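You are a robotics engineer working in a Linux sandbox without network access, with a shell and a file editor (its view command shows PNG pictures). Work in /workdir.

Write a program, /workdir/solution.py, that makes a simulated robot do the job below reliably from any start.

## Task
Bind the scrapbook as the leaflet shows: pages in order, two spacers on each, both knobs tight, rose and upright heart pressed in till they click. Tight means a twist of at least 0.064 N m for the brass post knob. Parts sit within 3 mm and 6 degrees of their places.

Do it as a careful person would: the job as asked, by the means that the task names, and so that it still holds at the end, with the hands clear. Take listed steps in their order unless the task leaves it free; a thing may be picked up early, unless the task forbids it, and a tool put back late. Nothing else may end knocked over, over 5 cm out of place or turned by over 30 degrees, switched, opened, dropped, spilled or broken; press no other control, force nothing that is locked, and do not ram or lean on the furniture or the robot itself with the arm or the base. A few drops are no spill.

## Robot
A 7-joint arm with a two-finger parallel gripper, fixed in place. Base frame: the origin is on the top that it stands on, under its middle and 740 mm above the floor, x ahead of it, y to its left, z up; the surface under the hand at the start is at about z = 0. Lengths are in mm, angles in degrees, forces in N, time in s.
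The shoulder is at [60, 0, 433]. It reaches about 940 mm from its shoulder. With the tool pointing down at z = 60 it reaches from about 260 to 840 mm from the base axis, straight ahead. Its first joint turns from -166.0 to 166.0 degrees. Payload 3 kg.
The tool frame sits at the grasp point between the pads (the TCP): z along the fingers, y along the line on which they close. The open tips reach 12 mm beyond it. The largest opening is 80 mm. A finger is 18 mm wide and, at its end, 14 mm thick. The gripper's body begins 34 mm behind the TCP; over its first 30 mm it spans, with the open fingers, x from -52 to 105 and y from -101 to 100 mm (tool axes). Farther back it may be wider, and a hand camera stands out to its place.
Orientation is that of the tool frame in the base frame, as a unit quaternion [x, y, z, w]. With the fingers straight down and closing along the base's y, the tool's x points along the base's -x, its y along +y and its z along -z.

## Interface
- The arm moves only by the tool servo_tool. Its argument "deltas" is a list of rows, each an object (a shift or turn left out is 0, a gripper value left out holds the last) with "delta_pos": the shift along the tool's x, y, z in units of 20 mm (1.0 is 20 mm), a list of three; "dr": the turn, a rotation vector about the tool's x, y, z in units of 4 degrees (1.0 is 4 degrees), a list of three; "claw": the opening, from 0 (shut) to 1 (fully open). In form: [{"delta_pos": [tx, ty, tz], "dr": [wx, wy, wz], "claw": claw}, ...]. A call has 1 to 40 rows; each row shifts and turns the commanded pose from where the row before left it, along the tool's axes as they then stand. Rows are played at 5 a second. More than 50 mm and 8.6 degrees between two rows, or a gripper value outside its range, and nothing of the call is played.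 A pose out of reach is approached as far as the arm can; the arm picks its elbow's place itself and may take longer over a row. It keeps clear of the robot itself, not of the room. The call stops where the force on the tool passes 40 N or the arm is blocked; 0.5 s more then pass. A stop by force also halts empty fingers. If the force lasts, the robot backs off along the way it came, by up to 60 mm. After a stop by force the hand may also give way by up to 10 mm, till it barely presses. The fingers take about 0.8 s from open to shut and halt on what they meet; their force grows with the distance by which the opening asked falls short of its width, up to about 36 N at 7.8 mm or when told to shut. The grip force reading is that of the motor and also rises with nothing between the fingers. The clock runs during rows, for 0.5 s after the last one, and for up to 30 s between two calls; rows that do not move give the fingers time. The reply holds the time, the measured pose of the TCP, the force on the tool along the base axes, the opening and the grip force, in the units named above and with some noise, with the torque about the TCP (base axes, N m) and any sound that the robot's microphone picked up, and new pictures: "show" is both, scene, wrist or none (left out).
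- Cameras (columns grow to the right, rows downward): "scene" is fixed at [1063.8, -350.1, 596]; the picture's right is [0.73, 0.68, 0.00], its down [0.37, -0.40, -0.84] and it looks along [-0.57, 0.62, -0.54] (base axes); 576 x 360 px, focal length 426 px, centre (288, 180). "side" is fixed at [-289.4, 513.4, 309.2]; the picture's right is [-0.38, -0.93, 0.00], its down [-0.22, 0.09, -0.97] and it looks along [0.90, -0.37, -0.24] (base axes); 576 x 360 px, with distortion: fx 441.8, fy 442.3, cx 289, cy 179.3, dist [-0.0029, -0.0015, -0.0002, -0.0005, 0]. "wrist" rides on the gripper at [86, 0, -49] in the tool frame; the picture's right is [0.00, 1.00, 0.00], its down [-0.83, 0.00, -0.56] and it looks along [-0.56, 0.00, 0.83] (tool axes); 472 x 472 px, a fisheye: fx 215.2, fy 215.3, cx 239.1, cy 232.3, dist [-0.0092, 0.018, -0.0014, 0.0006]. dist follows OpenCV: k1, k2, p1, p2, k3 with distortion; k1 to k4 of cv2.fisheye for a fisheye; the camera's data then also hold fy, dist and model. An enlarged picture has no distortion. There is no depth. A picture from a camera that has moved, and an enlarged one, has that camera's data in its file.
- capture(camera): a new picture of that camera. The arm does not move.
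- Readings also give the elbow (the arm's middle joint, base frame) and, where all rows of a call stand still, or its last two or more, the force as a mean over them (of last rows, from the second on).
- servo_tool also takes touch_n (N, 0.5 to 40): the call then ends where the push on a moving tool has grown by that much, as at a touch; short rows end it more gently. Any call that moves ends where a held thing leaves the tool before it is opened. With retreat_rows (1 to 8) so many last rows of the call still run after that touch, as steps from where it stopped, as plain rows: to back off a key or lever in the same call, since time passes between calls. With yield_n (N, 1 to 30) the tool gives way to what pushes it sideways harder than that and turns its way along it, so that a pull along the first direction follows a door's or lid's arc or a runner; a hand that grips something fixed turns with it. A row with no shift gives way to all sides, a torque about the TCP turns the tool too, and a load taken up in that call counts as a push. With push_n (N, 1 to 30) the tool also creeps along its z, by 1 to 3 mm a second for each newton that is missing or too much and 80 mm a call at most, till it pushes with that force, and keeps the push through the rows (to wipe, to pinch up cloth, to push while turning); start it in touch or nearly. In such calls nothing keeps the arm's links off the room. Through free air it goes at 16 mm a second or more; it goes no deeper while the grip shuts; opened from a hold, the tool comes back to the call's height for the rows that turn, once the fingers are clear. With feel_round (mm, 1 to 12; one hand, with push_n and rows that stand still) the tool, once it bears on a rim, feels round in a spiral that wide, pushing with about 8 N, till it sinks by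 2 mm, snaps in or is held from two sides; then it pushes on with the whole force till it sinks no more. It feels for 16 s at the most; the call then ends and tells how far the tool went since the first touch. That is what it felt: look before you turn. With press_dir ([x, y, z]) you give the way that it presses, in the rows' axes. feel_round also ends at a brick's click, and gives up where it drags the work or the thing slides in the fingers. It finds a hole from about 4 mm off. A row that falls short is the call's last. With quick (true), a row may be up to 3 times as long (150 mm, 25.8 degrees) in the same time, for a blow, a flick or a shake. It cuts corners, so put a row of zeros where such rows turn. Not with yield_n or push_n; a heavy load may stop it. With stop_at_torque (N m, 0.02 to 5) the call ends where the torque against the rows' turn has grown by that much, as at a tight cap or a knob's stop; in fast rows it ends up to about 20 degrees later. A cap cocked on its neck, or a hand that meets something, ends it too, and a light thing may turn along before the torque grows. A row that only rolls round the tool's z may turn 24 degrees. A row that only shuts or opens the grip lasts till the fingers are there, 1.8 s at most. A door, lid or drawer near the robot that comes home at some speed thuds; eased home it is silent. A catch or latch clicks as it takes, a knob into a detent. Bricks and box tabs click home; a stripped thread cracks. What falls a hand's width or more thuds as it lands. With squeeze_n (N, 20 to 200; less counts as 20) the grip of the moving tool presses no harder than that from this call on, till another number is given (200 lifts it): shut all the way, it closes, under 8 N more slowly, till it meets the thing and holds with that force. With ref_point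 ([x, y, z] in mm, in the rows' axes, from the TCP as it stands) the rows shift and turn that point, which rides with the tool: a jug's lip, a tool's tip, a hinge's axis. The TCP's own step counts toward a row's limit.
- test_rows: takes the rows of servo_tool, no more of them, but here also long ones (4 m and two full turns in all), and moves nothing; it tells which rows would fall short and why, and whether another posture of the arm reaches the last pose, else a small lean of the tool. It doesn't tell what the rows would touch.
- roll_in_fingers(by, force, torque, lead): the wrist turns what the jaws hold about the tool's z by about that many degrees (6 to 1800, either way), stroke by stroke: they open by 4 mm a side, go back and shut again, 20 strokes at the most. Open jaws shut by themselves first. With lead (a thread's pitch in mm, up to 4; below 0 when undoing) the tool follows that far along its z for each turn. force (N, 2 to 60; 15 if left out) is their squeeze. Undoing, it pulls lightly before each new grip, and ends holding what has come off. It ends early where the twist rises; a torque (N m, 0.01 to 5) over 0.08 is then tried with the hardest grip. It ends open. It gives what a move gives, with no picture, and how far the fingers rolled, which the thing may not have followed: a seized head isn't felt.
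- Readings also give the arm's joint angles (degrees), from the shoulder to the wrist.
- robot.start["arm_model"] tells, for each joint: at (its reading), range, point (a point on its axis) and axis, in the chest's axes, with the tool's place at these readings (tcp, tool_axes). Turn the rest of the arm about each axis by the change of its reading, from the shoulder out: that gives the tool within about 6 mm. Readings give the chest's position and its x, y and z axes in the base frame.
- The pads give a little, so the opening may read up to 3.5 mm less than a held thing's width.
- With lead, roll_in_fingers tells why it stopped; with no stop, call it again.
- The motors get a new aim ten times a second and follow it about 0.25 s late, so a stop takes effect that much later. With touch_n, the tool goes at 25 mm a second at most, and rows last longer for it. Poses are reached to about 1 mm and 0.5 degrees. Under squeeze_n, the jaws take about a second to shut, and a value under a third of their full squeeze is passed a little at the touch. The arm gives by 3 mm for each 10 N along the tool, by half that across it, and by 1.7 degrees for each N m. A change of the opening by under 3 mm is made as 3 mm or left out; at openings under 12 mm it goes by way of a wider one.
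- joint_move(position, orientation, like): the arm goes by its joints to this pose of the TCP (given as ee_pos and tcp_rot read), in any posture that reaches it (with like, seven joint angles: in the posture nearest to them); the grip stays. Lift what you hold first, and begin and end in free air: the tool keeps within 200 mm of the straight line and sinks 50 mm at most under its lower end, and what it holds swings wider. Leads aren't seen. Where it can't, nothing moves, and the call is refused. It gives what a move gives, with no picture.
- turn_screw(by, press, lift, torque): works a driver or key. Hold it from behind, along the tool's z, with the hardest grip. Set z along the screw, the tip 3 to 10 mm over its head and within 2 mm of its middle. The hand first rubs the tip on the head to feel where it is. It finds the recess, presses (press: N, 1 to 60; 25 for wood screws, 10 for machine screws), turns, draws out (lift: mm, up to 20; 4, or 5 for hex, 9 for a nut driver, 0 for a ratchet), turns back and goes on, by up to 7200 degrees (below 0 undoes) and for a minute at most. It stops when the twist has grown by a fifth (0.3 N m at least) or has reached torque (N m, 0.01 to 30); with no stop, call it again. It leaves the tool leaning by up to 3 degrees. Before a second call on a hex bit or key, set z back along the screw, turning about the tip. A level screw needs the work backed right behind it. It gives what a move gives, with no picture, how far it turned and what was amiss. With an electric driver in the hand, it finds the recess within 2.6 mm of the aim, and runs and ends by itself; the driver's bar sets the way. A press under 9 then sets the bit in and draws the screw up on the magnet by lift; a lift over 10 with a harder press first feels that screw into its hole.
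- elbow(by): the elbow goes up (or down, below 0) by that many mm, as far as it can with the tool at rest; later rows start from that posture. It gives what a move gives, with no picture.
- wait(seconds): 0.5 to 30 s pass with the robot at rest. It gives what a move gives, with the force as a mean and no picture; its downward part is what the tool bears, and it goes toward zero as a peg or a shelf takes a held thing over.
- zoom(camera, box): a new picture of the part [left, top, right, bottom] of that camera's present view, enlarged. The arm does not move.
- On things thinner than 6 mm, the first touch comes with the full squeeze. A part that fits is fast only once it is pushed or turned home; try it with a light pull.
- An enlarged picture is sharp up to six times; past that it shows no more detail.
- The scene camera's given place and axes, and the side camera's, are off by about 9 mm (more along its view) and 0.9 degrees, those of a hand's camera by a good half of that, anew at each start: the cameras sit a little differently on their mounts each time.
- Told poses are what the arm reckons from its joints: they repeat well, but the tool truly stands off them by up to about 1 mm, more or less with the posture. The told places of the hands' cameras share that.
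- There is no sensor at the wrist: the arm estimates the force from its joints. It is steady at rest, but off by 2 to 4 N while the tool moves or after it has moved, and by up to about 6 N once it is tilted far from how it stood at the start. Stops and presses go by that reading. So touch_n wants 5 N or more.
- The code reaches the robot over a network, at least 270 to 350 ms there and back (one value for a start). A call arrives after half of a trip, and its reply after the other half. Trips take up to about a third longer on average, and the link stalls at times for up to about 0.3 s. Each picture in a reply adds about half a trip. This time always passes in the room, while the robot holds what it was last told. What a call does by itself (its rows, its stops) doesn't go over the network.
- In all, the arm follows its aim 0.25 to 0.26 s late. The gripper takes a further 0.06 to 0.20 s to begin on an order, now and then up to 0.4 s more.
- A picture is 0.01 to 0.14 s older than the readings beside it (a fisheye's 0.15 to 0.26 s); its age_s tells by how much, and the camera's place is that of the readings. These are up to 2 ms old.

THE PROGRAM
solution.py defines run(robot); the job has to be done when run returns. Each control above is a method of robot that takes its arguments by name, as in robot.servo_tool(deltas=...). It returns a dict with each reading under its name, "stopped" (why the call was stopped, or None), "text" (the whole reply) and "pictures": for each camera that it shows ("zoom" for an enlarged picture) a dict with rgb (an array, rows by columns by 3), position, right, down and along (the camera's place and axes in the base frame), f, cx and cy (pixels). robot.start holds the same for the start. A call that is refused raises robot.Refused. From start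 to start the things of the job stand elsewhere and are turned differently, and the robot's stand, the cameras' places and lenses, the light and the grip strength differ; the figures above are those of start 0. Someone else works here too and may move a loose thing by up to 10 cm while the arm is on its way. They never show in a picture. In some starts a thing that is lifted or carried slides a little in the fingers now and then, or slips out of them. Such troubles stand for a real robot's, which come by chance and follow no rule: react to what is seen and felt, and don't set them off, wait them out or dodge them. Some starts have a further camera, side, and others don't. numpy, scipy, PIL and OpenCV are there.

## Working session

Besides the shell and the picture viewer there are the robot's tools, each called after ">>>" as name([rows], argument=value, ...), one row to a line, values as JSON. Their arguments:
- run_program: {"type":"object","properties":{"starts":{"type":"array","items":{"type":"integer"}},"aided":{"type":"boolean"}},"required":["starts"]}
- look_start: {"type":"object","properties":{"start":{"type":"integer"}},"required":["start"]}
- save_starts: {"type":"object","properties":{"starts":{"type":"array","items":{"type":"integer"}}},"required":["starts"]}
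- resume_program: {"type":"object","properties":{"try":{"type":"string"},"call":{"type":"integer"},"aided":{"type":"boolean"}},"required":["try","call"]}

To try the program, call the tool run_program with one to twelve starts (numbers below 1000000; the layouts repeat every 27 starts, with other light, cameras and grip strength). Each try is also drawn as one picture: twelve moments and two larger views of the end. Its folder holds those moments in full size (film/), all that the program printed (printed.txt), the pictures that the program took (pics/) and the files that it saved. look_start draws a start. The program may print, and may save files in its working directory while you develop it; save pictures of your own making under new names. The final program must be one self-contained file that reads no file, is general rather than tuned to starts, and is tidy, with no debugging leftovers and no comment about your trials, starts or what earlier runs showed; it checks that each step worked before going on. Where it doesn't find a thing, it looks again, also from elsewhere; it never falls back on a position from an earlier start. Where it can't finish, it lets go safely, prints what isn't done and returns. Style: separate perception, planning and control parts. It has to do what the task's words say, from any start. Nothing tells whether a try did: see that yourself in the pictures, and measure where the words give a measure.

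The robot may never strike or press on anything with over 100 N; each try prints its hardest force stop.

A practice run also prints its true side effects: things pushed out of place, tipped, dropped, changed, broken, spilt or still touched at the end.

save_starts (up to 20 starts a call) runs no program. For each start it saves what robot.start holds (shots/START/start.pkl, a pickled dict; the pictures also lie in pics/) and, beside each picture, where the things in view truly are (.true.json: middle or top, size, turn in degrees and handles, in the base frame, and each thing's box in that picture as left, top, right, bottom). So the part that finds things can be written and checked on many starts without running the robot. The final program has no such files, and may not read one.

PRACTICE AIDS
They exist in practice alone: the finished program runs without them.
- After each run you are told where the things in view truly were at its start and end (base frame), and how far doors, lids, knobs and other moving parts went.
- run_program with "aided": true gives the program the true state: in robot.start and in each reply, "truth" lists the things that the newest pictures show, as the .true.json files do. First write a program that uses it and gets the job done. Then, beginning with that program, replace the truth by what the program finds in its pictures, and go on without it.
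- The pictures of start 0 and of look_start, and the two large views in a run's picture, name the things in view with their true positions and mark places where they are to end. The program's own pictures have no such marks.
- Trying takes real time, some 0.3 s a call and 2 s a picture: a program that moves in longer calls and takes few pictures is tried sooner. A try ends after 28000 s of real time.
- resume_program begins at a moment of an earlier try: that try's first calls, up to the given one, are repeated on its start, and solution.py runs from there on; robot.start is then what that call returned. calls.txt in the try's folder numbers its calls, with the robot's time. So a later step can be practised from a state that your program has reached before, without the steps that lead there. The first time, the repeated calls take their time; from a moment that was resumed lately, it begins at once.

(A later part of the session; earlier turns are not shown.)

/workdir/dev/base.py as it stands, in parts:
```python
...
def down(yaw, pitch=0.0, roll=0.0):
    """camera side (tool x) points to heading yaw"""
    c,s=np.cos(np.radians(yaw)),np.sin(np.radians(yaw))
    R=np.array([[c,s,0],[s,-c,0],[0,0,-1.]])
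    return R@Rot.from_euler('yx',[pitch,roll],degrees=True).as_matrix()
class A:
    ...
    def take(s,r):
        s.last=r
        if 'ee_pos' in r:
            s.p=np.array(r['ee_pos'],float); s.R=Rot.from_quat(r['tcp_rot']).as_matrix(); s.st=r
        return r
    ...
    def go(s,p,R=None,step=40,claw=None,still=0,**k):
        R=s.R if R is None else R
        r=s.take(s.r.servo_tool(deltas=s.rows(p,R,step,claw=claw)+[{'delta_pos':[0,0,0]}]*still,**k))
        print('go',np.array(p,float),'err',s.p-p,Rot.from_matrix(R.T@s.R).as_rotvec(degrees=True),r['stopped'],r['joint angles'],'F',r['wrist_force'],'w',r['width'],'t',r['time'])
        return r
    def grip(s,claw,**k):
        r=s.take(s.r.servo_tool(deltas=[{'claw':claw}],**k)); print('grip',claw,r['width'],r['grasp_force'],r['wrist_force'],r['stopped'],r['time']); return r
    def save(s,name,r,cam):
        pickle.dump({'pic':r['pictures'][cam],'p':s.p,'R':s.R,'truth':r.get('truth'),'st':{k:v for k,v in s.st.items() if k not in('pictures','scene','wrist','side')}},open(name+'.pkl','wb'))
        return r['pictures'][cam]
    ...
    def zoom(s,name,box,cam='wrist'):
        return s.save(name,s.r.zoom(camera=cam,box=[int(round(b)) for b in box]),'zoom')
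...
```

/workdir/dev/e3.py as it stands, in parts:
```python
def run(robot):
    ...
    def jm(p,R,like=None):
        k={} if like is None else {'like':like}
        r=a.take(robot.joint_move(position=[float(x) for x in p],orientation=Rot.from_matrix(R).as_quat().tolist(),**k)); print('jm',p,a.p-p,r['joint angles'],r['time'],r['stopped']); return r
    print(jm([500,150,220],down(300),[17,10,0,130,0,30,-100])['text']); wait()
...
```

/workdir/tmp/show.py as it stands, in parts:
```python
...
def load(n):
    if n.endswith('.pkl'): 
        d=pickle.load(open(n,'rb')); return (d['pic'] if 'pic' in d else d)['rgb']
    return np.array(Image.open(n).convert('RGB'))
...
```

View /workdir/tmp/a.png

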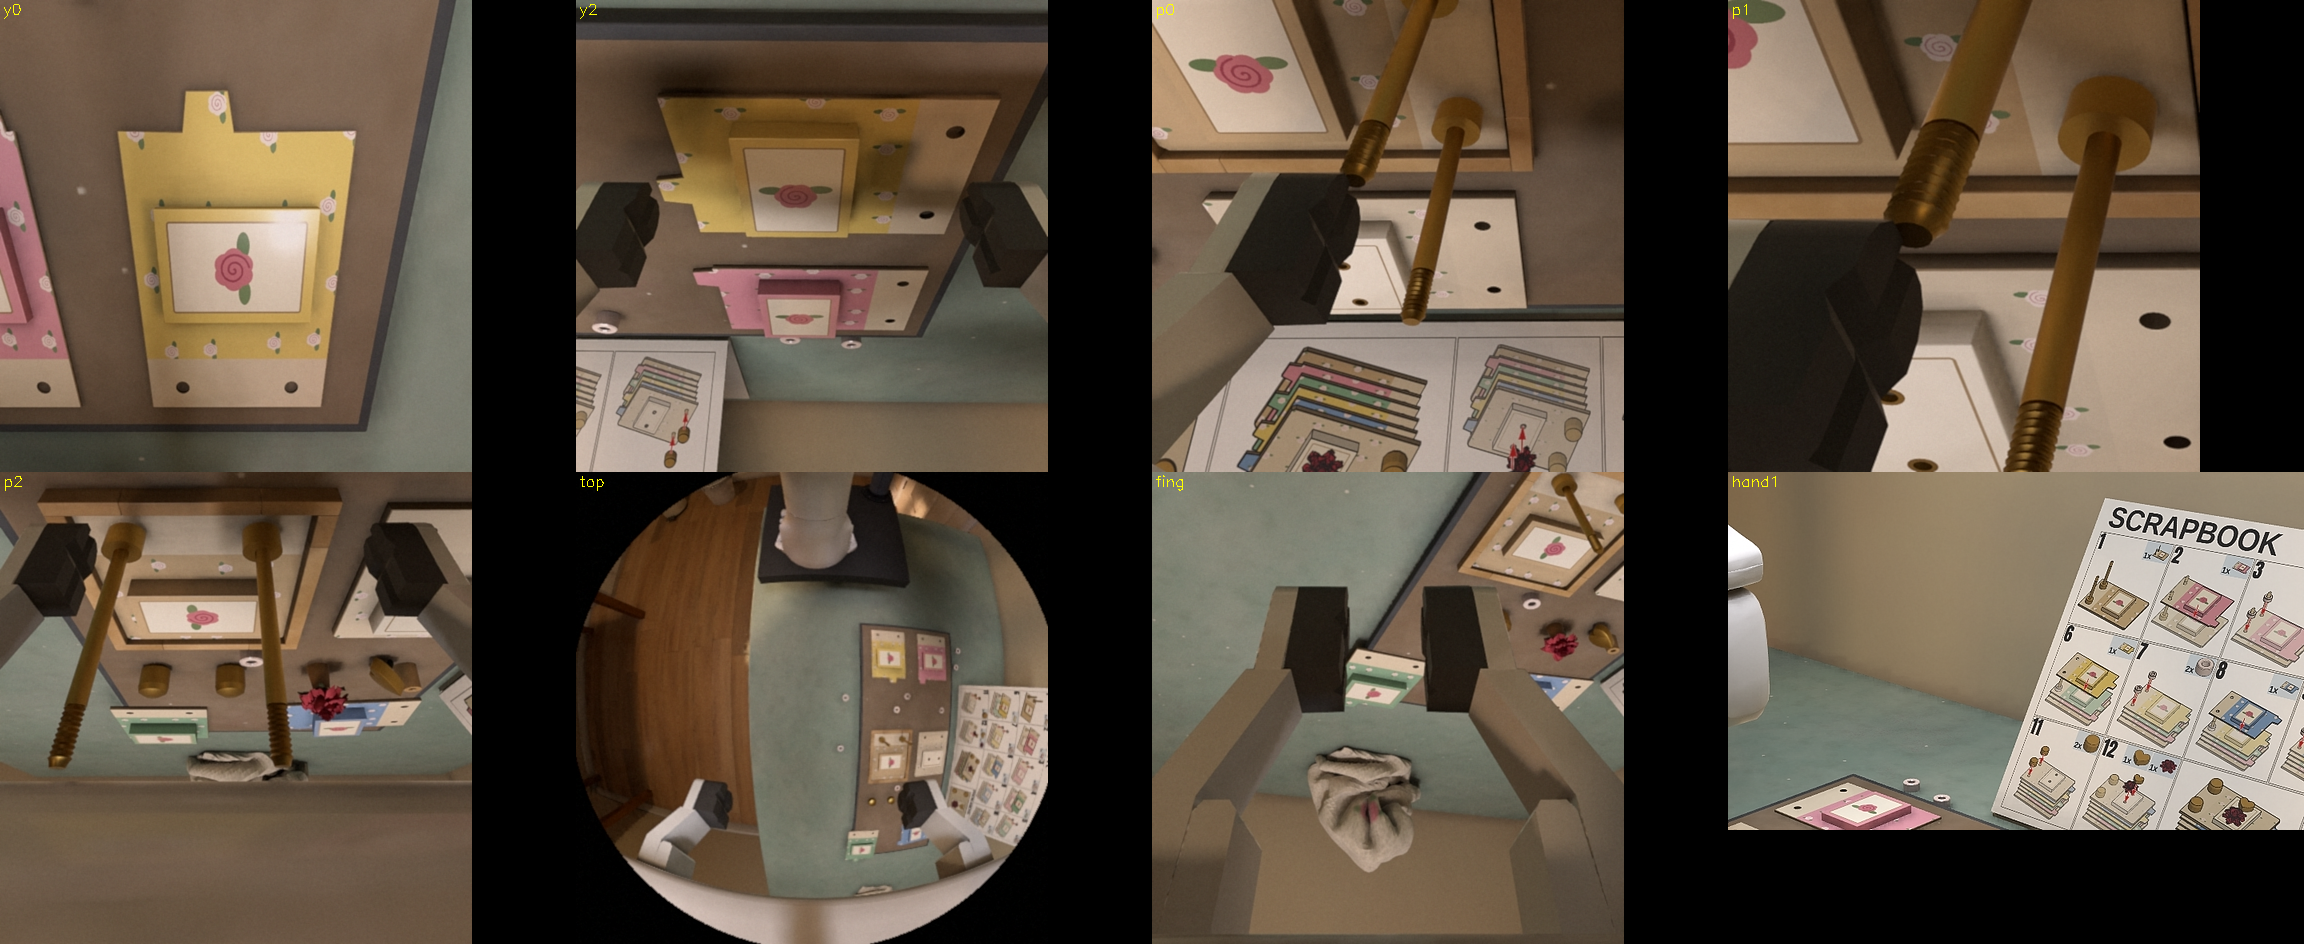

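```bash
cd /workdir; cat > dev/geo.py <<'E'
import pickle, numpy as np, cv2, sys
from PIL import Image
from scipy.spatial.transform import Rotation as Rot
np.set_printoptions(precision=2, suppress=True, linewidth=160)
X=np.array([-0.451,-1.991,9.453,0.489,0.165,-0.039])
class V:
    def __init__(s,n,x=X):
        d=pickle.load(open(n+'.pkl','rb')); p=d['pic']; s.p=p; s.d=d
        M=np.array([p['right'],p['down'],p['along']]).T; u,_,v=np.linalg.svd(M); A=u@v
        s.c=p['position']+A@x[:3]; s.A=A@Rot.from_rotvec(x[3:],degrees=True).as_matrix(); s.rgb=p['rgb']
    def proj(s,P):
        q=(np.asarray(P,float)-s.c)@s.A; p=s.p
        if p.get('model')=='fisheye':
            r=np.hypot(q[...,0],q[...,1]); t=np.arctan2(r,q[...,2]); k=p['dist']; t=t*(1+k[0]*t**2+k[1]*t**4+k[2]*t**6+k[3]*t**8)
            return np.stack([p['cx']+p['f']*t*q[...,0]/r-.5,p['cy']+p['fy']*t*q[...,1]/r-.5],-1)
        return np.stack([p['cx']+p['f']*q[...,0]/q[...,2]-.5,p['cy']+p['f']*q[...,1]/q[...,2]-.5],-1)
    def ray(s,u,v):
        p=s.p; r=s.A@np.array([(u+.5-p['cx'])/p['f'],(v+.5-p['cy'])/p['f'],1]); return r/np.linalg.norm(r)
    def plane(s,o,ex,ey,xr,yr,res=6,grid=10):
        xs=np.arange(xr[0],xr[1],1/res); ys=np.arange(yr[1],yr[0],-1/res)
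        P=np.array(o,float)+xs[None,:,None]*np.array(ex)+ys[:,None,None]*np.array(ey)
        uv=s.proj(P).astype(np.float32); im=cv2.remap(s.rgb,uv[...,0],uv[...,1],cv2.INTER_CUBIC)
        if grid:
            g=im.copy()
            for x in np.arange(np.ceil(xr[0]/grid)*grid,xr[1],grid):
                c=int(round((x-xr[0])*res)); g[:,c]=(0,255,255); cv2.putText(im,'%g'%x,(c+2,10),0,.35,(255,255,0))
            for y in np.arange(np.ceil(yr[0]/grid)*grid,yr[1],grid):
                c=min(len(ys)-1,int(round((yr[1]-y)*res))); g[c]=(0,255,255); cv2.putText(im,'%g'%y,(2,c-2),0,.35,(255,255,0))
            im=cv2.addWeighted(im,.7,g,.3,0)
        return im
def tri(rays):
    A=np.zeros((3,3)); b=np.zeros(3)
    for c,r in rays: M=np.eye(3)-np.outer(r,r); A+=M; b+=M@c
    return np.linalg.solve(A,b)
def show(ims,cols):
    h=max(i.shape[0] for i in ims); w=max(i.shape[1] for i in ims)
    rows=-(-len(ims)//cols); o=np.zeros((rows*h,cols*w,3),np.uint8)
    for k,i in enumerate(ims): o[k//cols*h:k//cols*h+i.shape[0],k%cols*w:k%cols*w+i.shape[1]]=i
    Image.fromarray(o).save('/workdir/tmp/a.png')
E
python3 -c "
import sys; sys.path.insert(0,'dev')
from geo import *
ex,ey=[1,0,0],[0,1,0]
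a='runs/006_start4/';b='runs/007_start4/'
show([V(a+'c8').plane([570,210,15],ex,ey,(-78,78),(-62,62),5),V(a+'c8').plane([570,210,23],ex,ey,(-78,78),(-62,62),5),
V(a+'cov0').plane([570,321,15],ex,ey,(-78,78),(-62,62),5),V(a+'cov0').plane([570,321,23],ex,ey,(-78,78),(-62,62),5),
V(b+'y0').plane([314,183,13.5],ex,ey,(-78,78),(-62,62),5),V(b+'y0').plane([314,183,21.5],ex,ey,(-78,78),(-62,62),5)],2)
"
```

```text
(no output)
```

View /workdir/tmp/a.png

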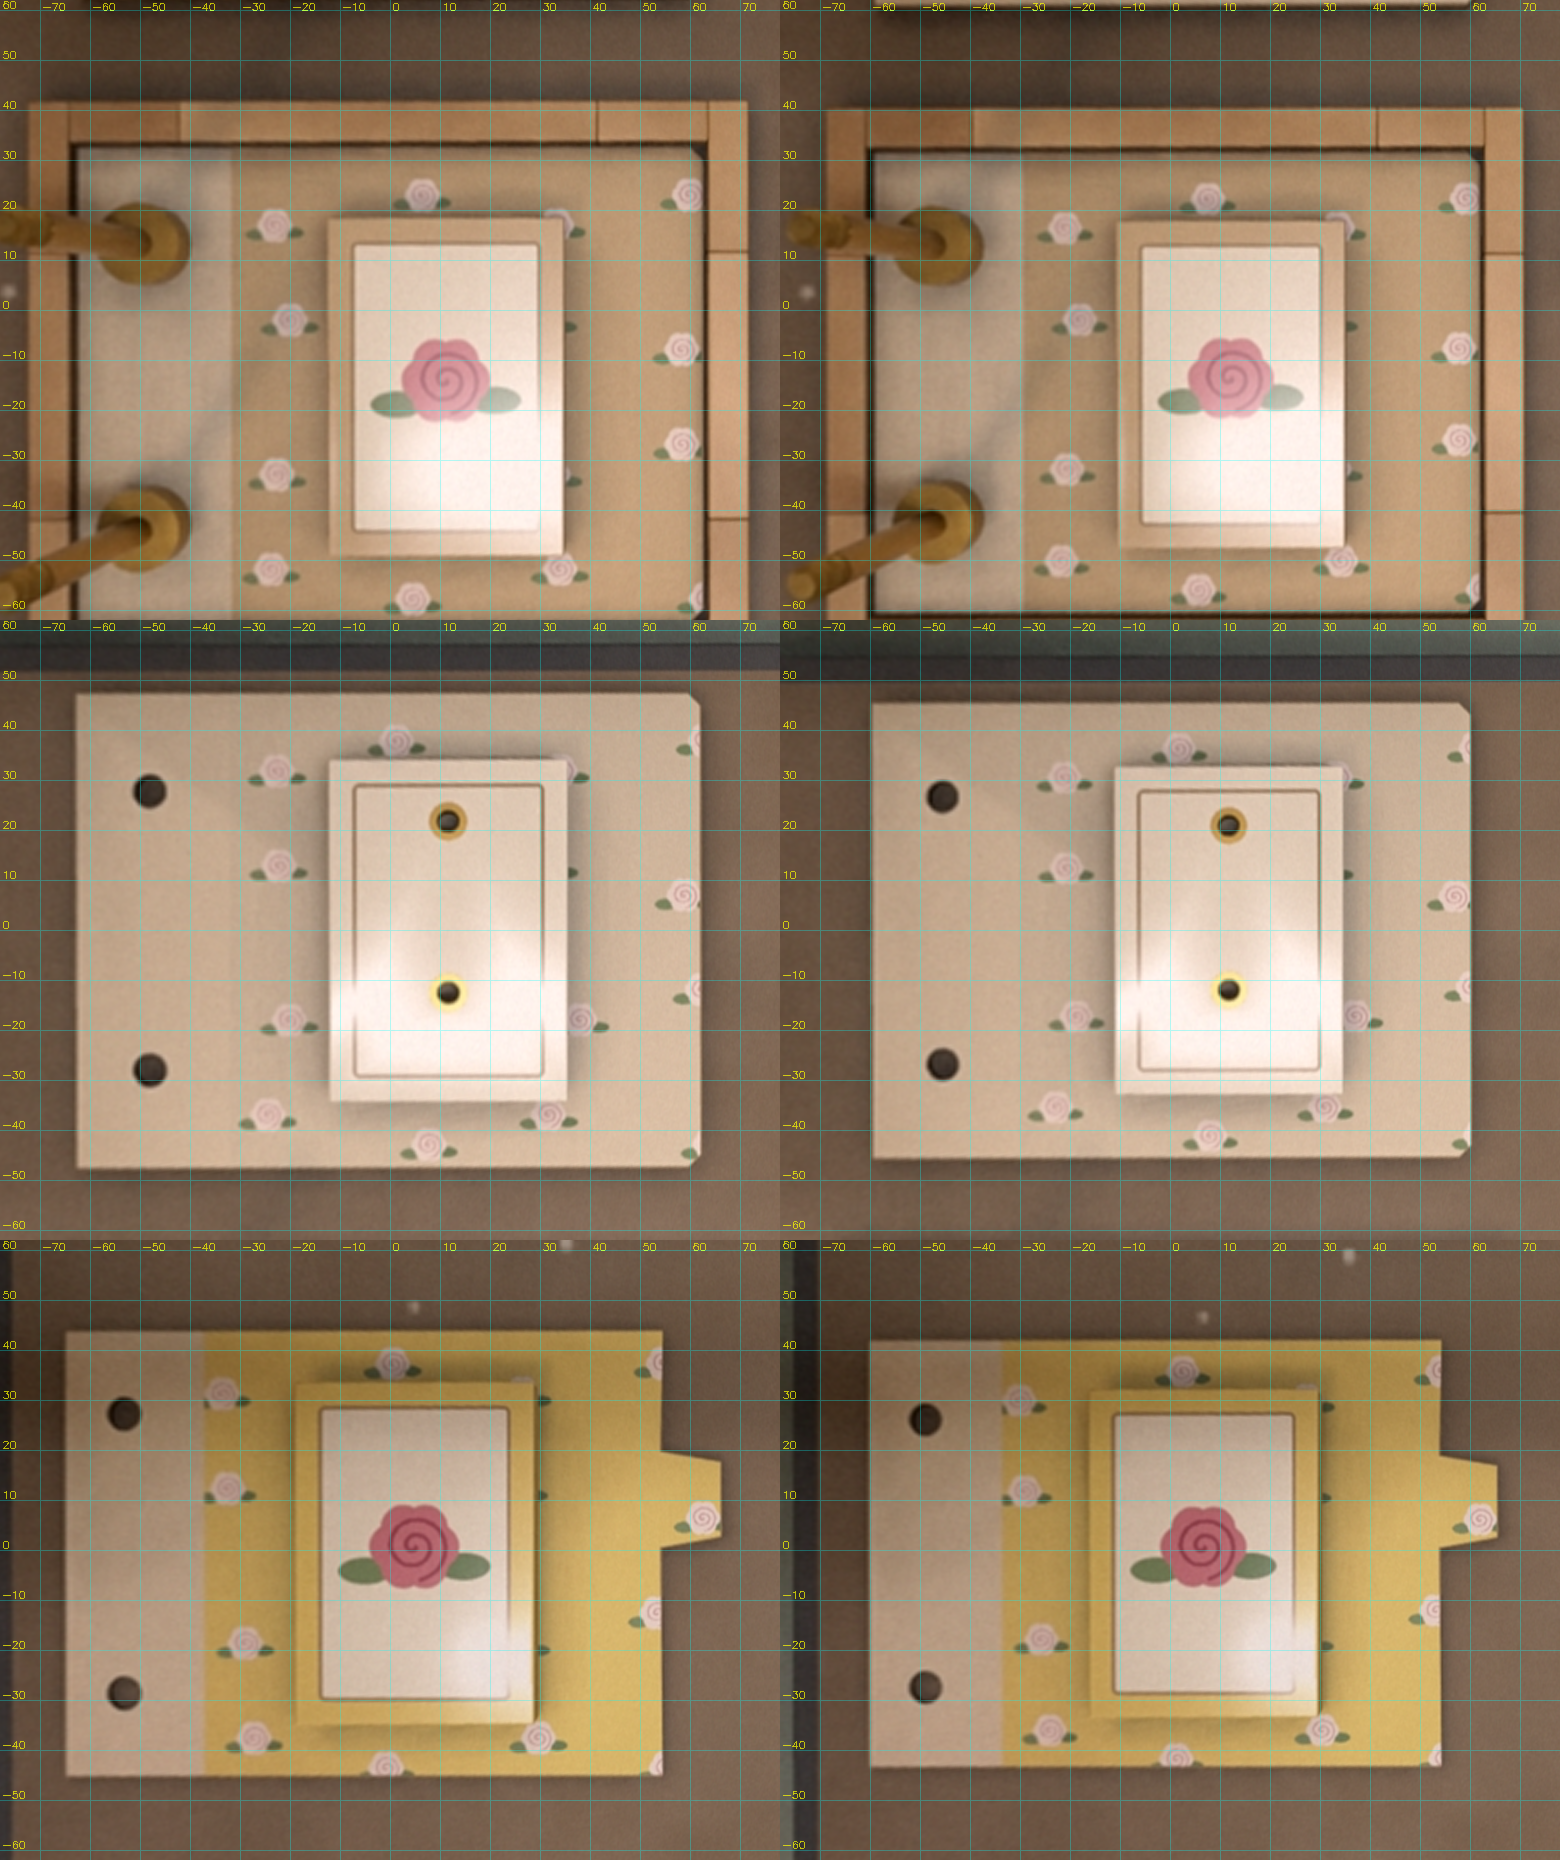

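```bash
cd /workdir; python3 -c "
import sys; sys.path.insert(0,'dev')
from geo import *
a='runs/006_start4/';b='runs/007_start4/'
print(V(a+'h0').d['truth'])
ex,ey,ez=[1,0,0],[0,1,0],[0,0,1]
p2=V(b+'p2'); p0=V(b+'p0')
show([p2.plane([522,195,0],[0,-1,0],ez,(-40,40),(5,90),7,5),V(b+'p1').plane([522,167,0],ex,ez,(-20,20),(50,90),14,2),
V(a+'k1').plane([698,210,0],ex,ez,(-20,20),(0,40),14,2),V(a+'k0').plane([661,224,19],ex,ey,(-10,10),(-10,10),28,1),
V(a+'h2').plane([699,325,27],ex,ey,(-20,20),(-20,20),14,2),V(a+'r0').plane([699,275,34],ex,ey,(-20,20),(-20,20),14,2)],3)
"
```

```text
[{'name': 'pink album page', 'centre': [314.0, 311.0, 16.0], 'size': [132.0, 90.0, 10.0], 'yaw': 0.0, 'tilt': 0, 'foot_top_z': [11.0, 22.0]}, {'name': 'pearl spacer', 'centre': [419.0, 73.0, 4.0], 'size': [16.0, 16.0, 8.0], 'yaw': 103.0, 'tilt': 0, 'foot_top_z': [0.0, 8.0]}, {'name': 'pearl spacer', 'centre': [545.0, 63.0, 4.0], 'size': [16.0, 16.0, 8.0], 'yaw': -49.0, 'tilt': 0, 'foot_top_z': [0.0, 8.0]}, {'name': 'green album page', 'centre': [868.0, 141.0, 16.0], 'size': [132.0, 90.0, 10.0], 'yaw': -2.0, 'tilt': 0, 'foot_top_z': [11.0, 22.0]}, {'name': 'pearl spacer', 'centre': [413.0, 232.0, 15.0], 'size': [16.0, 16.0, 8.0], 'yaw': -67.0, 'tilt': 0, 'foot_top_z': [11.0, 19.0]}, {'name': 'pearl spacer', 'centre': [661.0, 224.0, 15.0], 'size': [16.0, 16.0, 8.0], 'yaw': 129.0, 'tilt': 0, 'foot_top_z': [11.0, 19.0]}, {'name': 'yellow album page', 'centre': [314.0, 183.0, 16.0], 'size': [132.0, 90.0, 10.0], 'yaw': 0.0, 'tilt': 0, 'foot_top_z': [11.0, 22.0]}, {'name': 'pearl spacer', 'centre': [449.0, 340.0, 15.0], 'size': [16.0, 16.0, 8.0], 'yaw': 26.0, 'tilt': 0, 'foot_top_z': [11.0, 19.0]}, {'name': 'pearl spacer', 'centre': [447.0, 203.0, 15.0], 'size': [16.0, 16.0, 8.0], 'yaw': 22.0, 'tilt':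 0, 'foot_top_z': [11.0, 19.0]}, {'name': 'blue album page', 'centre': [831.0, 320.0, 16.0], 'size': [132.0, 90.0, 10.0], 'yaw': -83.0, 'tilt': 0, 'foot_top_z': [11.0, 22.0]}, {'name': 'pearl spacer', 'centre': [281.0, 408.0, 4.0], 'size': [16.0, 16.0, 8.0], 'yaw': 111.0, 'tilt': 180, 'foot_top_z': [0.0, 8.0]}, {'name': 'pearl spacer', 'centre': [329.0, 398.0, 4.0], 'size': [16.0, 16.0, 8.0], 'yaw': -44.0, 'tilt': 180, 'foot_top_z': [0.0, 8.0]}, {'name': 'front cover', 'centre': [570.0, 321.0, 17.0], 'size': [126.0, 96.0, 12.0], 'yaw': 0.0, 'tilt': 0, 'foot_top_z': [11.0, 23.0]}, {'name': 'brass post knob', 'centre': [698.0, 155.0, 19.0], 'size': [22.0, 22.0, 16.0], 'yaw': 0.0, 'tilt': 0, 'foot_top_z': [11.0, 27.0]}, {'name': 'brass post knob', 'centre': [698.0, 210.0, 19.0], 'size': [22.0, 22.0, 16.0], 'yaw': 0.0, 'tilt': 0, 'foot_top_z': [11.0, 27.0]}, {'name': 'red paper rose', 'centre': [699.0, 275.0, 28.0], 'size': [35.0, 36.0, 23.0], 'yaw': 0.0, 'tilt': 0, 'foot_top_z': [17.0, 40.0]}]
```

View /workdir/tmp/a.png

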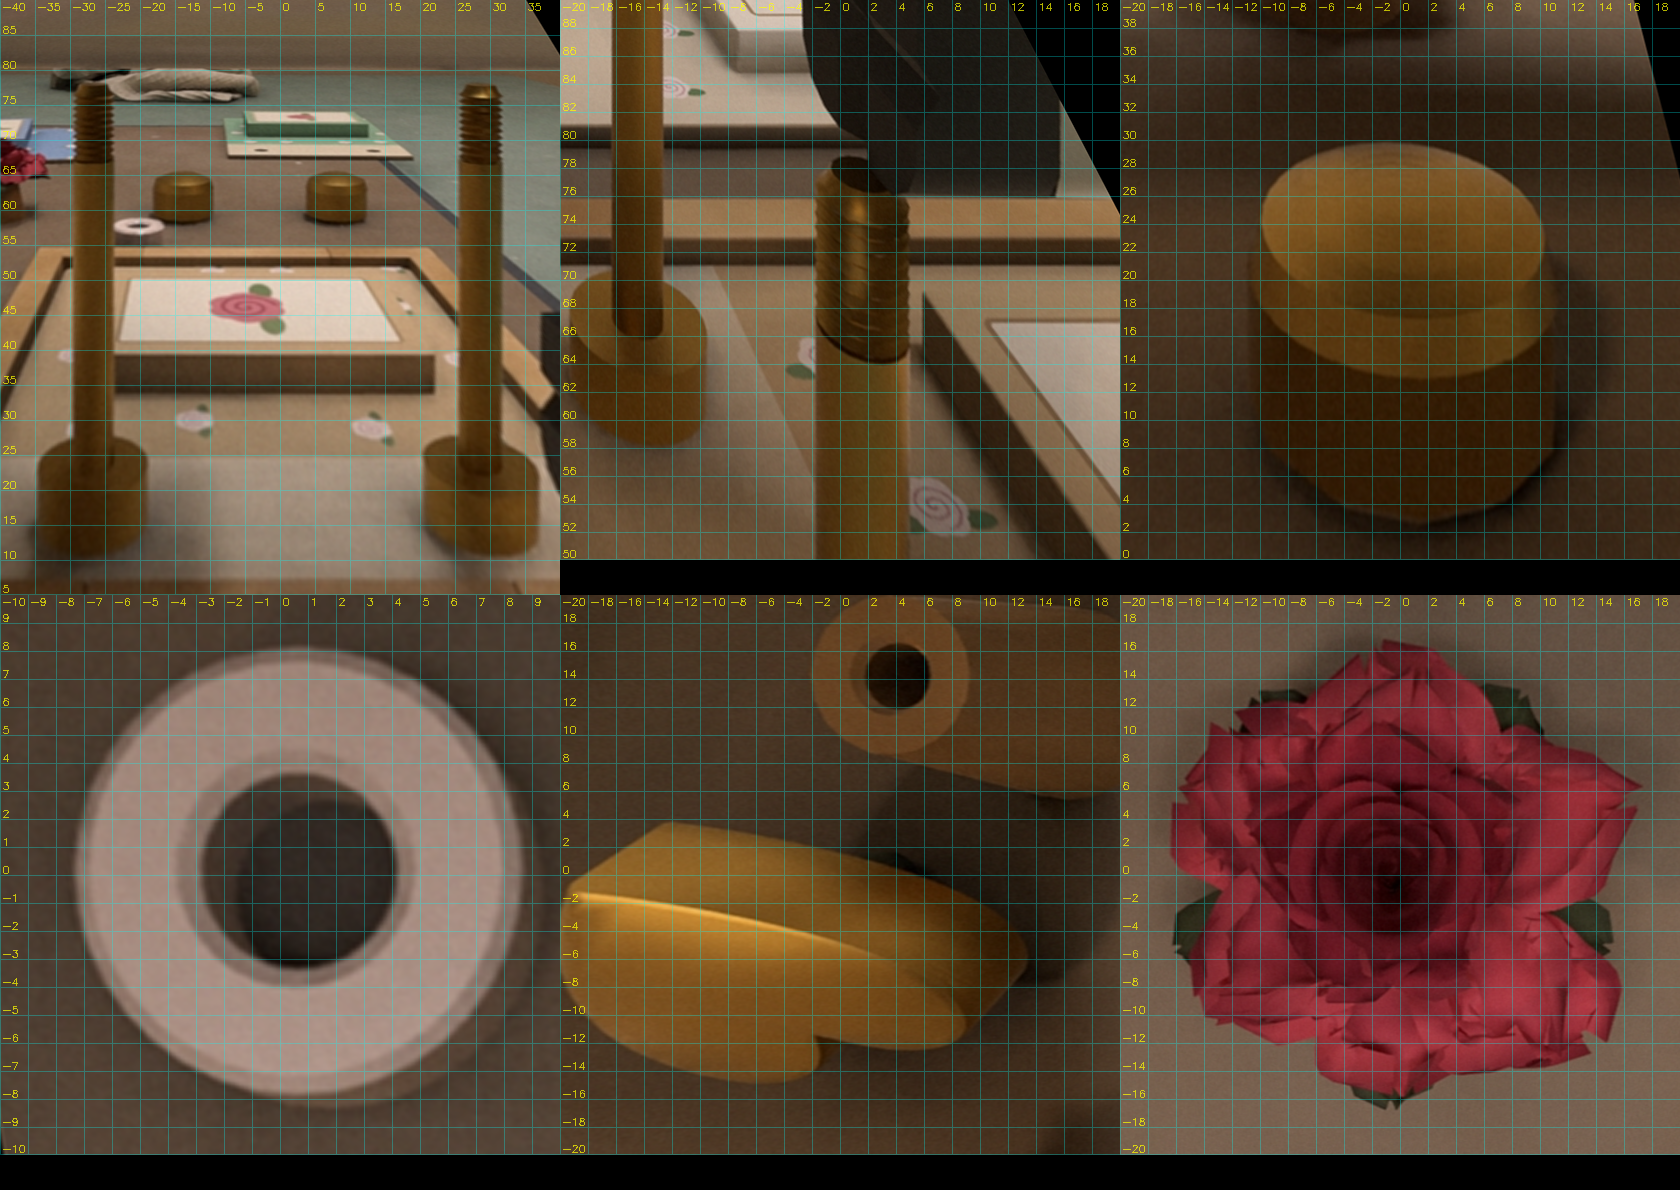

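```bash
cd /workdir; python3 -c "
import sys; sys.path.insert(0,'dev')
from geo import *
a='runs/006_start4/';b='runs/007_start4/'
ex,ey,ez=[1,0,0],[0,1,0],[0,0,1]
t=V(b+'top')
show([t.plane([0,0,11],ex,ey,(150,1000),(0,500),1.1,50),t.plane([0,0,100],ex,ey,(-100,300),(-250,250),1.1,50)],2)
im=np.array(Image.open('tmp/a.png'))
h=V(b+'hand2',np.zeros(6)).rgb
o=np.zeros((360,im.shape[1],3),np.uint8); o[:,:576]=h; o[:,576:1152]=V(b+'hand3',np.zeros(6)).rgb
Image.fromarray(np.vstack([im,o])[:,:1400]).save('tmp/a.png')
"
```

```text
Traceback (most recent call last):
  File "<string>", line 10, in <module>
    o=np.zeros((360,im.shape[1],3),np.uint8); o[:,:576]=h; o[:,576:1152]=V(b+'hand3',np.zeros(6)).rgb
                                                           ~^^^^^^^^^^^^
ValueError: could not broadcast input array from shape (358,576,3) into shape (360,576,3)
```

View /workdir/tmp/a.png

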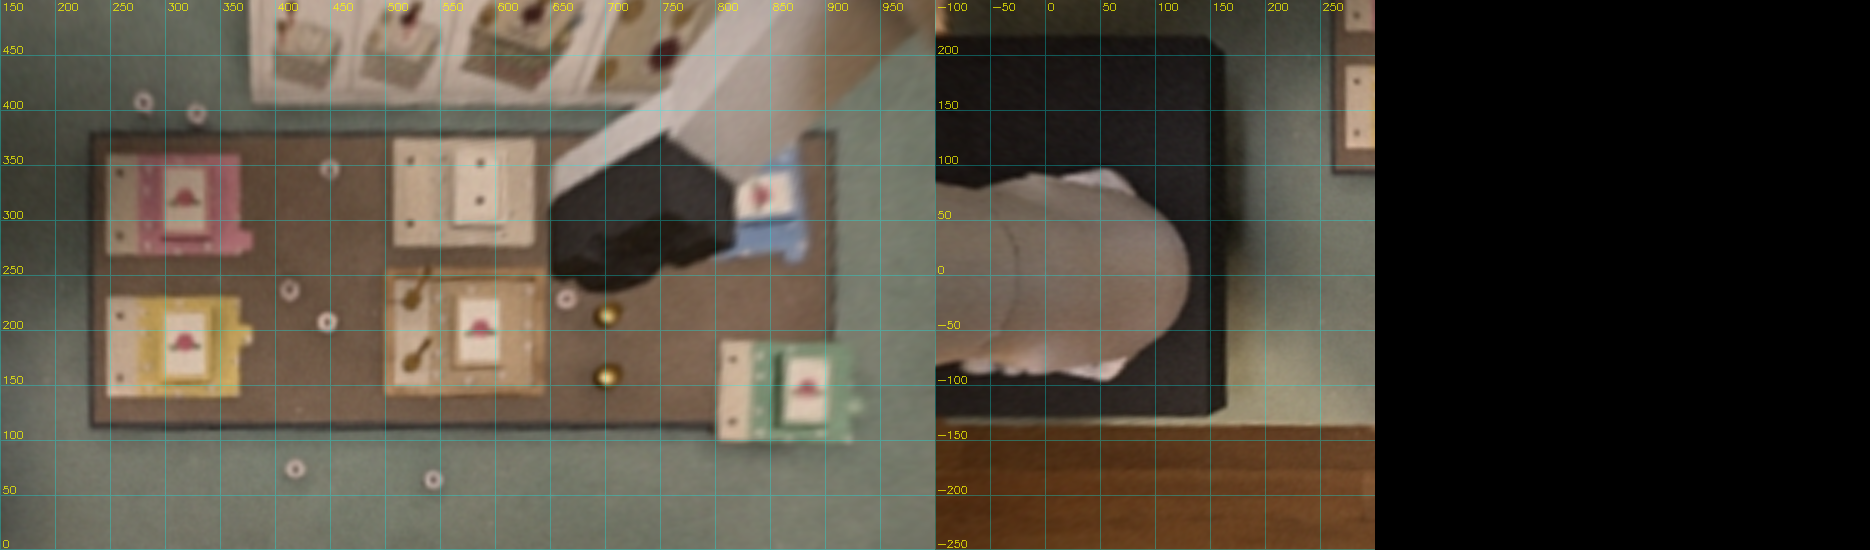

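```bash
cd /workdir; cat > dev/e4.py <<'E'
def run(robot):
    a=A(robot)
    def sz(name,cam):
        p=robot.start['pictures'][cam]; P=a.p+[0,0,90]-p['position']; q=np.array([p['right'],p['down'],p['along']])@P
        u=p['cx']+p['f']*q[0]/q[2]; v=p['cy']+p['f']*q[1]/q[2]; h=170*p['f']/q[2]
        a.zoom(name,[max(0,u-h*1.3),max(0,v-h),min(576,u+h*1.3),min(360,v+h)],cam)
    a.go([480,0,200],down(180))
    a.go([480,0,60],down(180))
    a.grip(0.5)
    for h in (180,235,280,325):
        a.go([480,0,60],down(h)); sz('g%d'%h,'side')
    print(a.take(robot.elbow(by=300))['text'])
    a.go([280,183,165],down(0))
    print(a.take(robot.elbow(by=300))['text'])
    a.go([280,183,130],down(0))
    a.go([280,183,60],down(0))
    a.go([280,183,160],down(0))
    a.go([500,150,160],down(300))
    print(a.take(robot.elbow(by=300))['text'])
    a.go([500,150,130],down(300))
    a.go([500,150,160],down(300))
    a.go([500,150,130],down(300))
E
cat dev/base.py dev/e4.py > solution.py
```

```text
(no output)
```

>>> run_program(starts=[4])

```text
start 4: the program ran to its end; ended at 31 s after 22 calls; force stops 0; side effects: none; picture: runs/008_start4/film.png
truly, at the start (base frame, mm): pink album page middle [314.0, 311.0, 16.0], turned 0.0 degrees; pearl spacer middle [419.0, 73.0, 4.0], turned 103.0 degrees; pearl spacer middle [545.0, 63.0, 4.0], turned -49.0 degrees; green album page middle [868.0, 141.0, 16.0], turned -2.0 degrees; pearl spacer middle [413.0, 232.0, 15.0], turned -67.0 degrees; pearl spacer middle [661.0, 224.0, 15.0], turned 129.0 degrees; yellow album page middle [314.0, 183.0, 16.0], turned 0.0 degrees; pearl spacer middle [449.0, 340.0, 15.0], turned 26.0 degrees; pearl spacer middle [447.0, 203.0, 15.0], turned 22.0 degrees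; blue album page middle [831.0, 320.0, 16.0], turned -83.0 degrees; pearl spacer middle [281.0, 408.0, 4.0], turned 111.0 degrees; pearl spacer middle [329.0, 398.0, 4.0], turned -44.0 degrees; front cover middle [570.0, 321.0, 17.0], turned 0.0 degrees; brass post knob middle [698.0, 155.0, 19.0], turned 0.0 degrees; brass post knob middle [698.0, 210.0, 19.0], turned 0.0 degrees; red paper rose middle [699.0, 275.0, 28.0], turned 0.0 degrees
truly, at the end (base frame, mm): pink album page middle [314.0, 311.0, 16.0], turned 0.0 degrees; pearl spacer middle [419.0, 73.0, 4.0], turned 103.0 degrees; pearl spacer middle [545.0, 63.0, 4.0], turned -49.0 degrees; green album page middle [868.0, 141.0, 16.0], turned -2.0 degrees; pearl spacer middle [413.0, 232.0, 15.0], turned -67.0 degrees; pearl spacer middle [661.0, 224.0, 15.0], turned 129.0 degrees; yellow album page middle [314.0, 183.0, 16.0], turned 0.0 degrees; pearl spacer middle [449.0, 340.0, 15.0], turned 26.0 degrees; pearl spacer middle [447.0, 203.0, 15.0], turned 22.0 degrees; blue album page middle [831.0, 320.0, 16.0], turned -83.0 degrees; pearl spacer middle [281.0, 408.0, 4.0], turned 111.0 degrees; pearl spacer middle [329.0, 398.0, 4.0], turned -44.0 degrees; front cover middle [570.0, 321.0, 17.0], turned 0.0 degrees; brass post knob middle [698.0, 155.0, 19.0], turned 0.0 degrees; brass post knob middle [698.0, 210.0, 19.0], turned 0.0 degrees; red paper rose middle [699.0, 275.0, 28.0], turned 0.0 degrees
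6] w 40.0 t 14.0
time: 15.8
ee_pos: [479.9, 0.3, 60.6]
tcp_rot: [0.953, -0.304, 0.0, 0.001]
wrist_force: [0.4, 0.3, 1.2]
torque: [-0.14, 0.0, 0.01]
width: 40.0
grasp_force: 0.0
joint angles: [-21.0, 35.7, 10.6, 140.5, -55.9, 7.6, -101.3]
elbow: [299.0, -76.1, 641.8]
out of reach, approached as far as the arm can: row 1
chest position: [0.1, 0.1, 432.9]
chest axes: [[1.0, 0.0, 0.0], [0.0, 1.0, 0.0], [0.0, 0.0, 1.0]]
go [280. 183. 165.] err [ 31.1 -28.4 -14.5] [0.   0.23 5.27] stopped in row 8: the arm was blocked (arm near the robot's body); the commanded pose is now the measured one [-6.6, 8.1, 24.8, 169.3, -48.0, 4.6, -108.8] F [0.3, 1.0, 0.0] w 40.0 t 18.6
time: 19.8
ee_pos: [311.5, 154.4, 150.4]
tcp_rot: [0.999, -0.047, 0.002, 0.0]
wrist_force: [0.1, 1.4, -0.2]
torque: [-0.18, 0.0, 0.1]
width: 40.0
grasp_force: 0.1
joint angles: [-6.6, 8.1, 24.8, 169.3, -48.0, 4.6, -108.9]
elbow: [182.1, 21.0, 734.9]
out of reach, approached as far as the arm can: row 1
chest position: [0.1, 0.1, 432.9]
chest axes: [[1.0, 0.0, 0.0], [0.0, 1.0, 0.0], [0.0, 0.0, 1.0]]
stops so far: 1
go [280. 183. 130.] err [ 0.2 -0.3  0. ] [0.23 0.23 0.11] None [10.6, 14.4, 11.1, 164.8, -74.1, 2.7, -84.5] F [0.2, 0.8, -0.1] w 40.0 t 21.0
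go [280. 183.  60.] err [-0.2 -0.3 -0.3] [ 0.11 -0.23  0.11] None [12.5, 33.4, 9.3, 149.4, -115.0, 5.5, -44.5] F [0.1, 1.6, 1.1] w 40.0 t 22.3
go [280. 183. 160.] err [-0.2  0.7 -0.2] [-0.34  0.    0.  ] None [-7.4, 3.7, 37.9, 173.0, -31.1, 4.9, -118.5] F [-0.3, 0.0, 1.2] w 40.0 t 24.3
go [500. 150. 160.] err [0.3 1.4 0.1] [-0.26  0.02 -0.25] None [-3.3, 20.0, 19.1, 142.4, -19.5, 19.9, -87.1] F [0.0, 1.1, 1.0] w 40.0 t 26.7
time: 27.9
ee_pos: [500.0, 151.4, 160.3]
tcp_rot: [0.868, -0.497, 0.0, 0.001]
wrist_force: [0.2, 0.9, 0.8]
torque: [-0.27, -0.07, -0.03]
width: 40.0
grasp_force: 0.0
joint angles: [-3.2, 19.9, 19.0, 142.5, -19.7, 19.6, -87.0]
elbow: [241.9, 17.0, 703.0]
out of reach, approached as far as the arm can: row 1
chest position: [0.1, 0.1, 432.9]
chest axes: [[1.0, 0.0, 0.0], [0.0, 1.0, 0.0], [0.0, 0.0, 1.0]]
stops so far: 1
go [500. 150. 130.] err [ 0.3 -0.8 -0.6] [0.16 0.04 0.16] None [-0.5, 25.1, 15.0, 141.2, -23.8, 15.7, -83.7] F [0.5, 0.5, 1.4] w 40.0 t 28.9
go [500. 150. 160.] err [-0.4 -0.1 -0.2] [0.16 0.04 0.16] None [-3.9, 20.0, 19.4, 142.8, -19.9, 19.2, -86.6] F [-0.1, 0.8, 0.2] w 40.0 t 30.0
go [500. 150. 130.] err [0.6 0.2 0.5] [-0.36  0.07 -0.25] None [-0.9, 25.0, 15.6, 140.8, -24.0, 16.7, -83.8] F [0.0, 2.5, 2.3] w 40.0 t 31.0
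```

```bash
cd /workdir; grep -v -E 'chest|tcp_rot|torque|width|grasp_f|wrist_f' runs/008_start4/printed.txt; python3 -c "
import sys; sys.path.insert(0,'dev')
from geo import *
ims=[]
for h,ax in ((235,0),(325,1),(180,0),(280,1)):
    v=V('runs/008_start4/g%d'%h,np.zeros(6)); R=v.d['R']
    ims.append(v.plane(v.d['p'],R[:,ax],-R[:,2],(-150,150),(-30,250),2.4,20))
show(ims[:2],2)
"
```

```text
go [480.   0. 200.] err [ 0.5  0.5 -0.4] [0.23 0.23 0.11] None [-9.8, 7.1, 9.3, 152.3, -3.6, 20.9, 2.9] F [0.3, 1.2, 0.2] w 79.9 t 1.9
go [480.   0.  60.] err [1.1 0.6 0.4] [-0.34  0.   -0.  ] None [-3.3, 33.8, 0.9, 145.1, -11.0, 1.1, 8.4] F [-0.2, 1.0, 0.3] w 79.9 t 3.5
grip 0.5 40.0 0.1 [-0.2, 0.9, -0.3] None 5.0
go [480.   0.  60.] err [ 0.1 -0.3  0.4] [-0.34 -0.11  0.11] None [-3.3, 33.8, 0.8, 145.3, -11.0, 0.8, 8.4] F [0.2, 0.8, 0.0] w 40.0 t 6.0
go [480.   0.  60.] err [ 0.   0.  -0.9] [ 0.15  0.21 -0.44] None [-9.2, 34.5, 2.2, 143.2, -35.8, 2.7, -27.0] F [0.2, -0.4, -0.2] w 40.0 t 8.8
go [480.   0.  60.] err [-0.1 -0.4 -0.6] [ 0.13  0.34 -0.14] None [-17.9, 35.5, 7.9, 140.9, -52.6, 6.1, -59.1] F [0.6, -0.9, -0.7] w 40.0 t 11.4
go [480.   0.  60.] err [-0.1 -0.1  0.9] [-0.07  0.14  0.28] None [-27.4, 36.8, 16.0, 139.4, -63.4, 10.7, -96.3] F [-1.6, 0.3, 1.6] w 40.0 t 14.0
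time: 15.8
ee_pos: [479.9, 0.3, 60.6]
joint angles: [-21.0, 35.7, 10.6, 140.5, -55.9, 7.6, -101.3]
elbow: [299.0, -76.1, 641.8]
out of reach, approached as far as the arm can: row 1
go [280. 183. 165.] err [ 31.1 -28.4 -14.5] [0.   0.23 5.27] stopped in row 8: the arm was blocked (arm near the robot's body); the commanded pose is now the measured one [-6.6, 8.1, 24.8, 169.3, -48.0, 4.6, -108.8] F [0.3, 1.0, 0.0] w 40.0 t 18.6
time: 19.8
ee_pos: [311.5, 154.4, 150.4]
joint angles: [-6.6, 8.1, 24.8, 169.3, -48.0, 4.6, -108.9]
elbow: [182.1, 21.0, 734.9]
out of reach, approached as far as the arm can: row 1
stops so far: 1
go [280. 183. 130.] err [ 0.2 -0.3  0. ] [0.23 0.23 0.11] None [10.6, 14.4, 11.1, 164.8, -74.1, 2.7, -84.5] F [0.2, 0.8, -0.1] w 40.0 t 21.0
go [280. 183.  60.] err [-0.2 -0.3 -0.3] [ 0.11 -0.23  0.11] None [12.5, 33.4, 9.3, 149.4, -115.0, 5.5, -44.5] F [0.1, 1.6, 1.1] w 40.0 t 22.3
go [280. 183. 160.] err [-0.2  0.7 -0.2] [-0.34  0.    0.  ] None [-7.4, 3.7, 37.9, 173.0, -31.1, 4.9, -118.5] F [-0.3, 0.0, 1.2] w 40.0 t 24.3
go [500. 150. 160.] err [0.3 1.4 0.1] [-0.26  0.02 -0.25] None [-3.3, 20.0, 19.1, 142.4, -19.5, 19.9, -87.1] F [0.0, 1.1, 1.0] w 40.0 t 26.7
time: 27.9
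ee_pos: [500.0, 151.4, 160.3]
joint angles: [-3.2, 19.9, 19.0, 142.5, -19.7, 19.6, -87.0]
elbow: [241.9, 17.0, 703.0]
out of reach, approached as far as the arm can: row 1
stops so far: 1
go [500. 150. 130.] err [ 0.3 -0.8 -0.6] [0.16 0.04 0.16] None [-0.5, 25.1, 15.0, 141.2, -23.8, 15.7, -83.7] F [0.5, 0.5, 1.4] w 40.0 t 28.9
go [500. 150. 160.] err [-0.4 -0.1 -0.2] [0.16 0.04 0.16] None [-3.9, 20.0, 19.4, 142.8, -19.9, 19.2, -86.6] F [-0.1, 0.8, 0.2] w 40.0 t 30.0
go [500. 150. 130.] err [0.6 0.2 0.5] [-0.36  0.07 -0.25] None [-0.9, 25.0, 15.6, 140.8, -24.0, 16.7, -83.8] F [0.0, 2.5, 2.3] w 40.0 t 31.0
```

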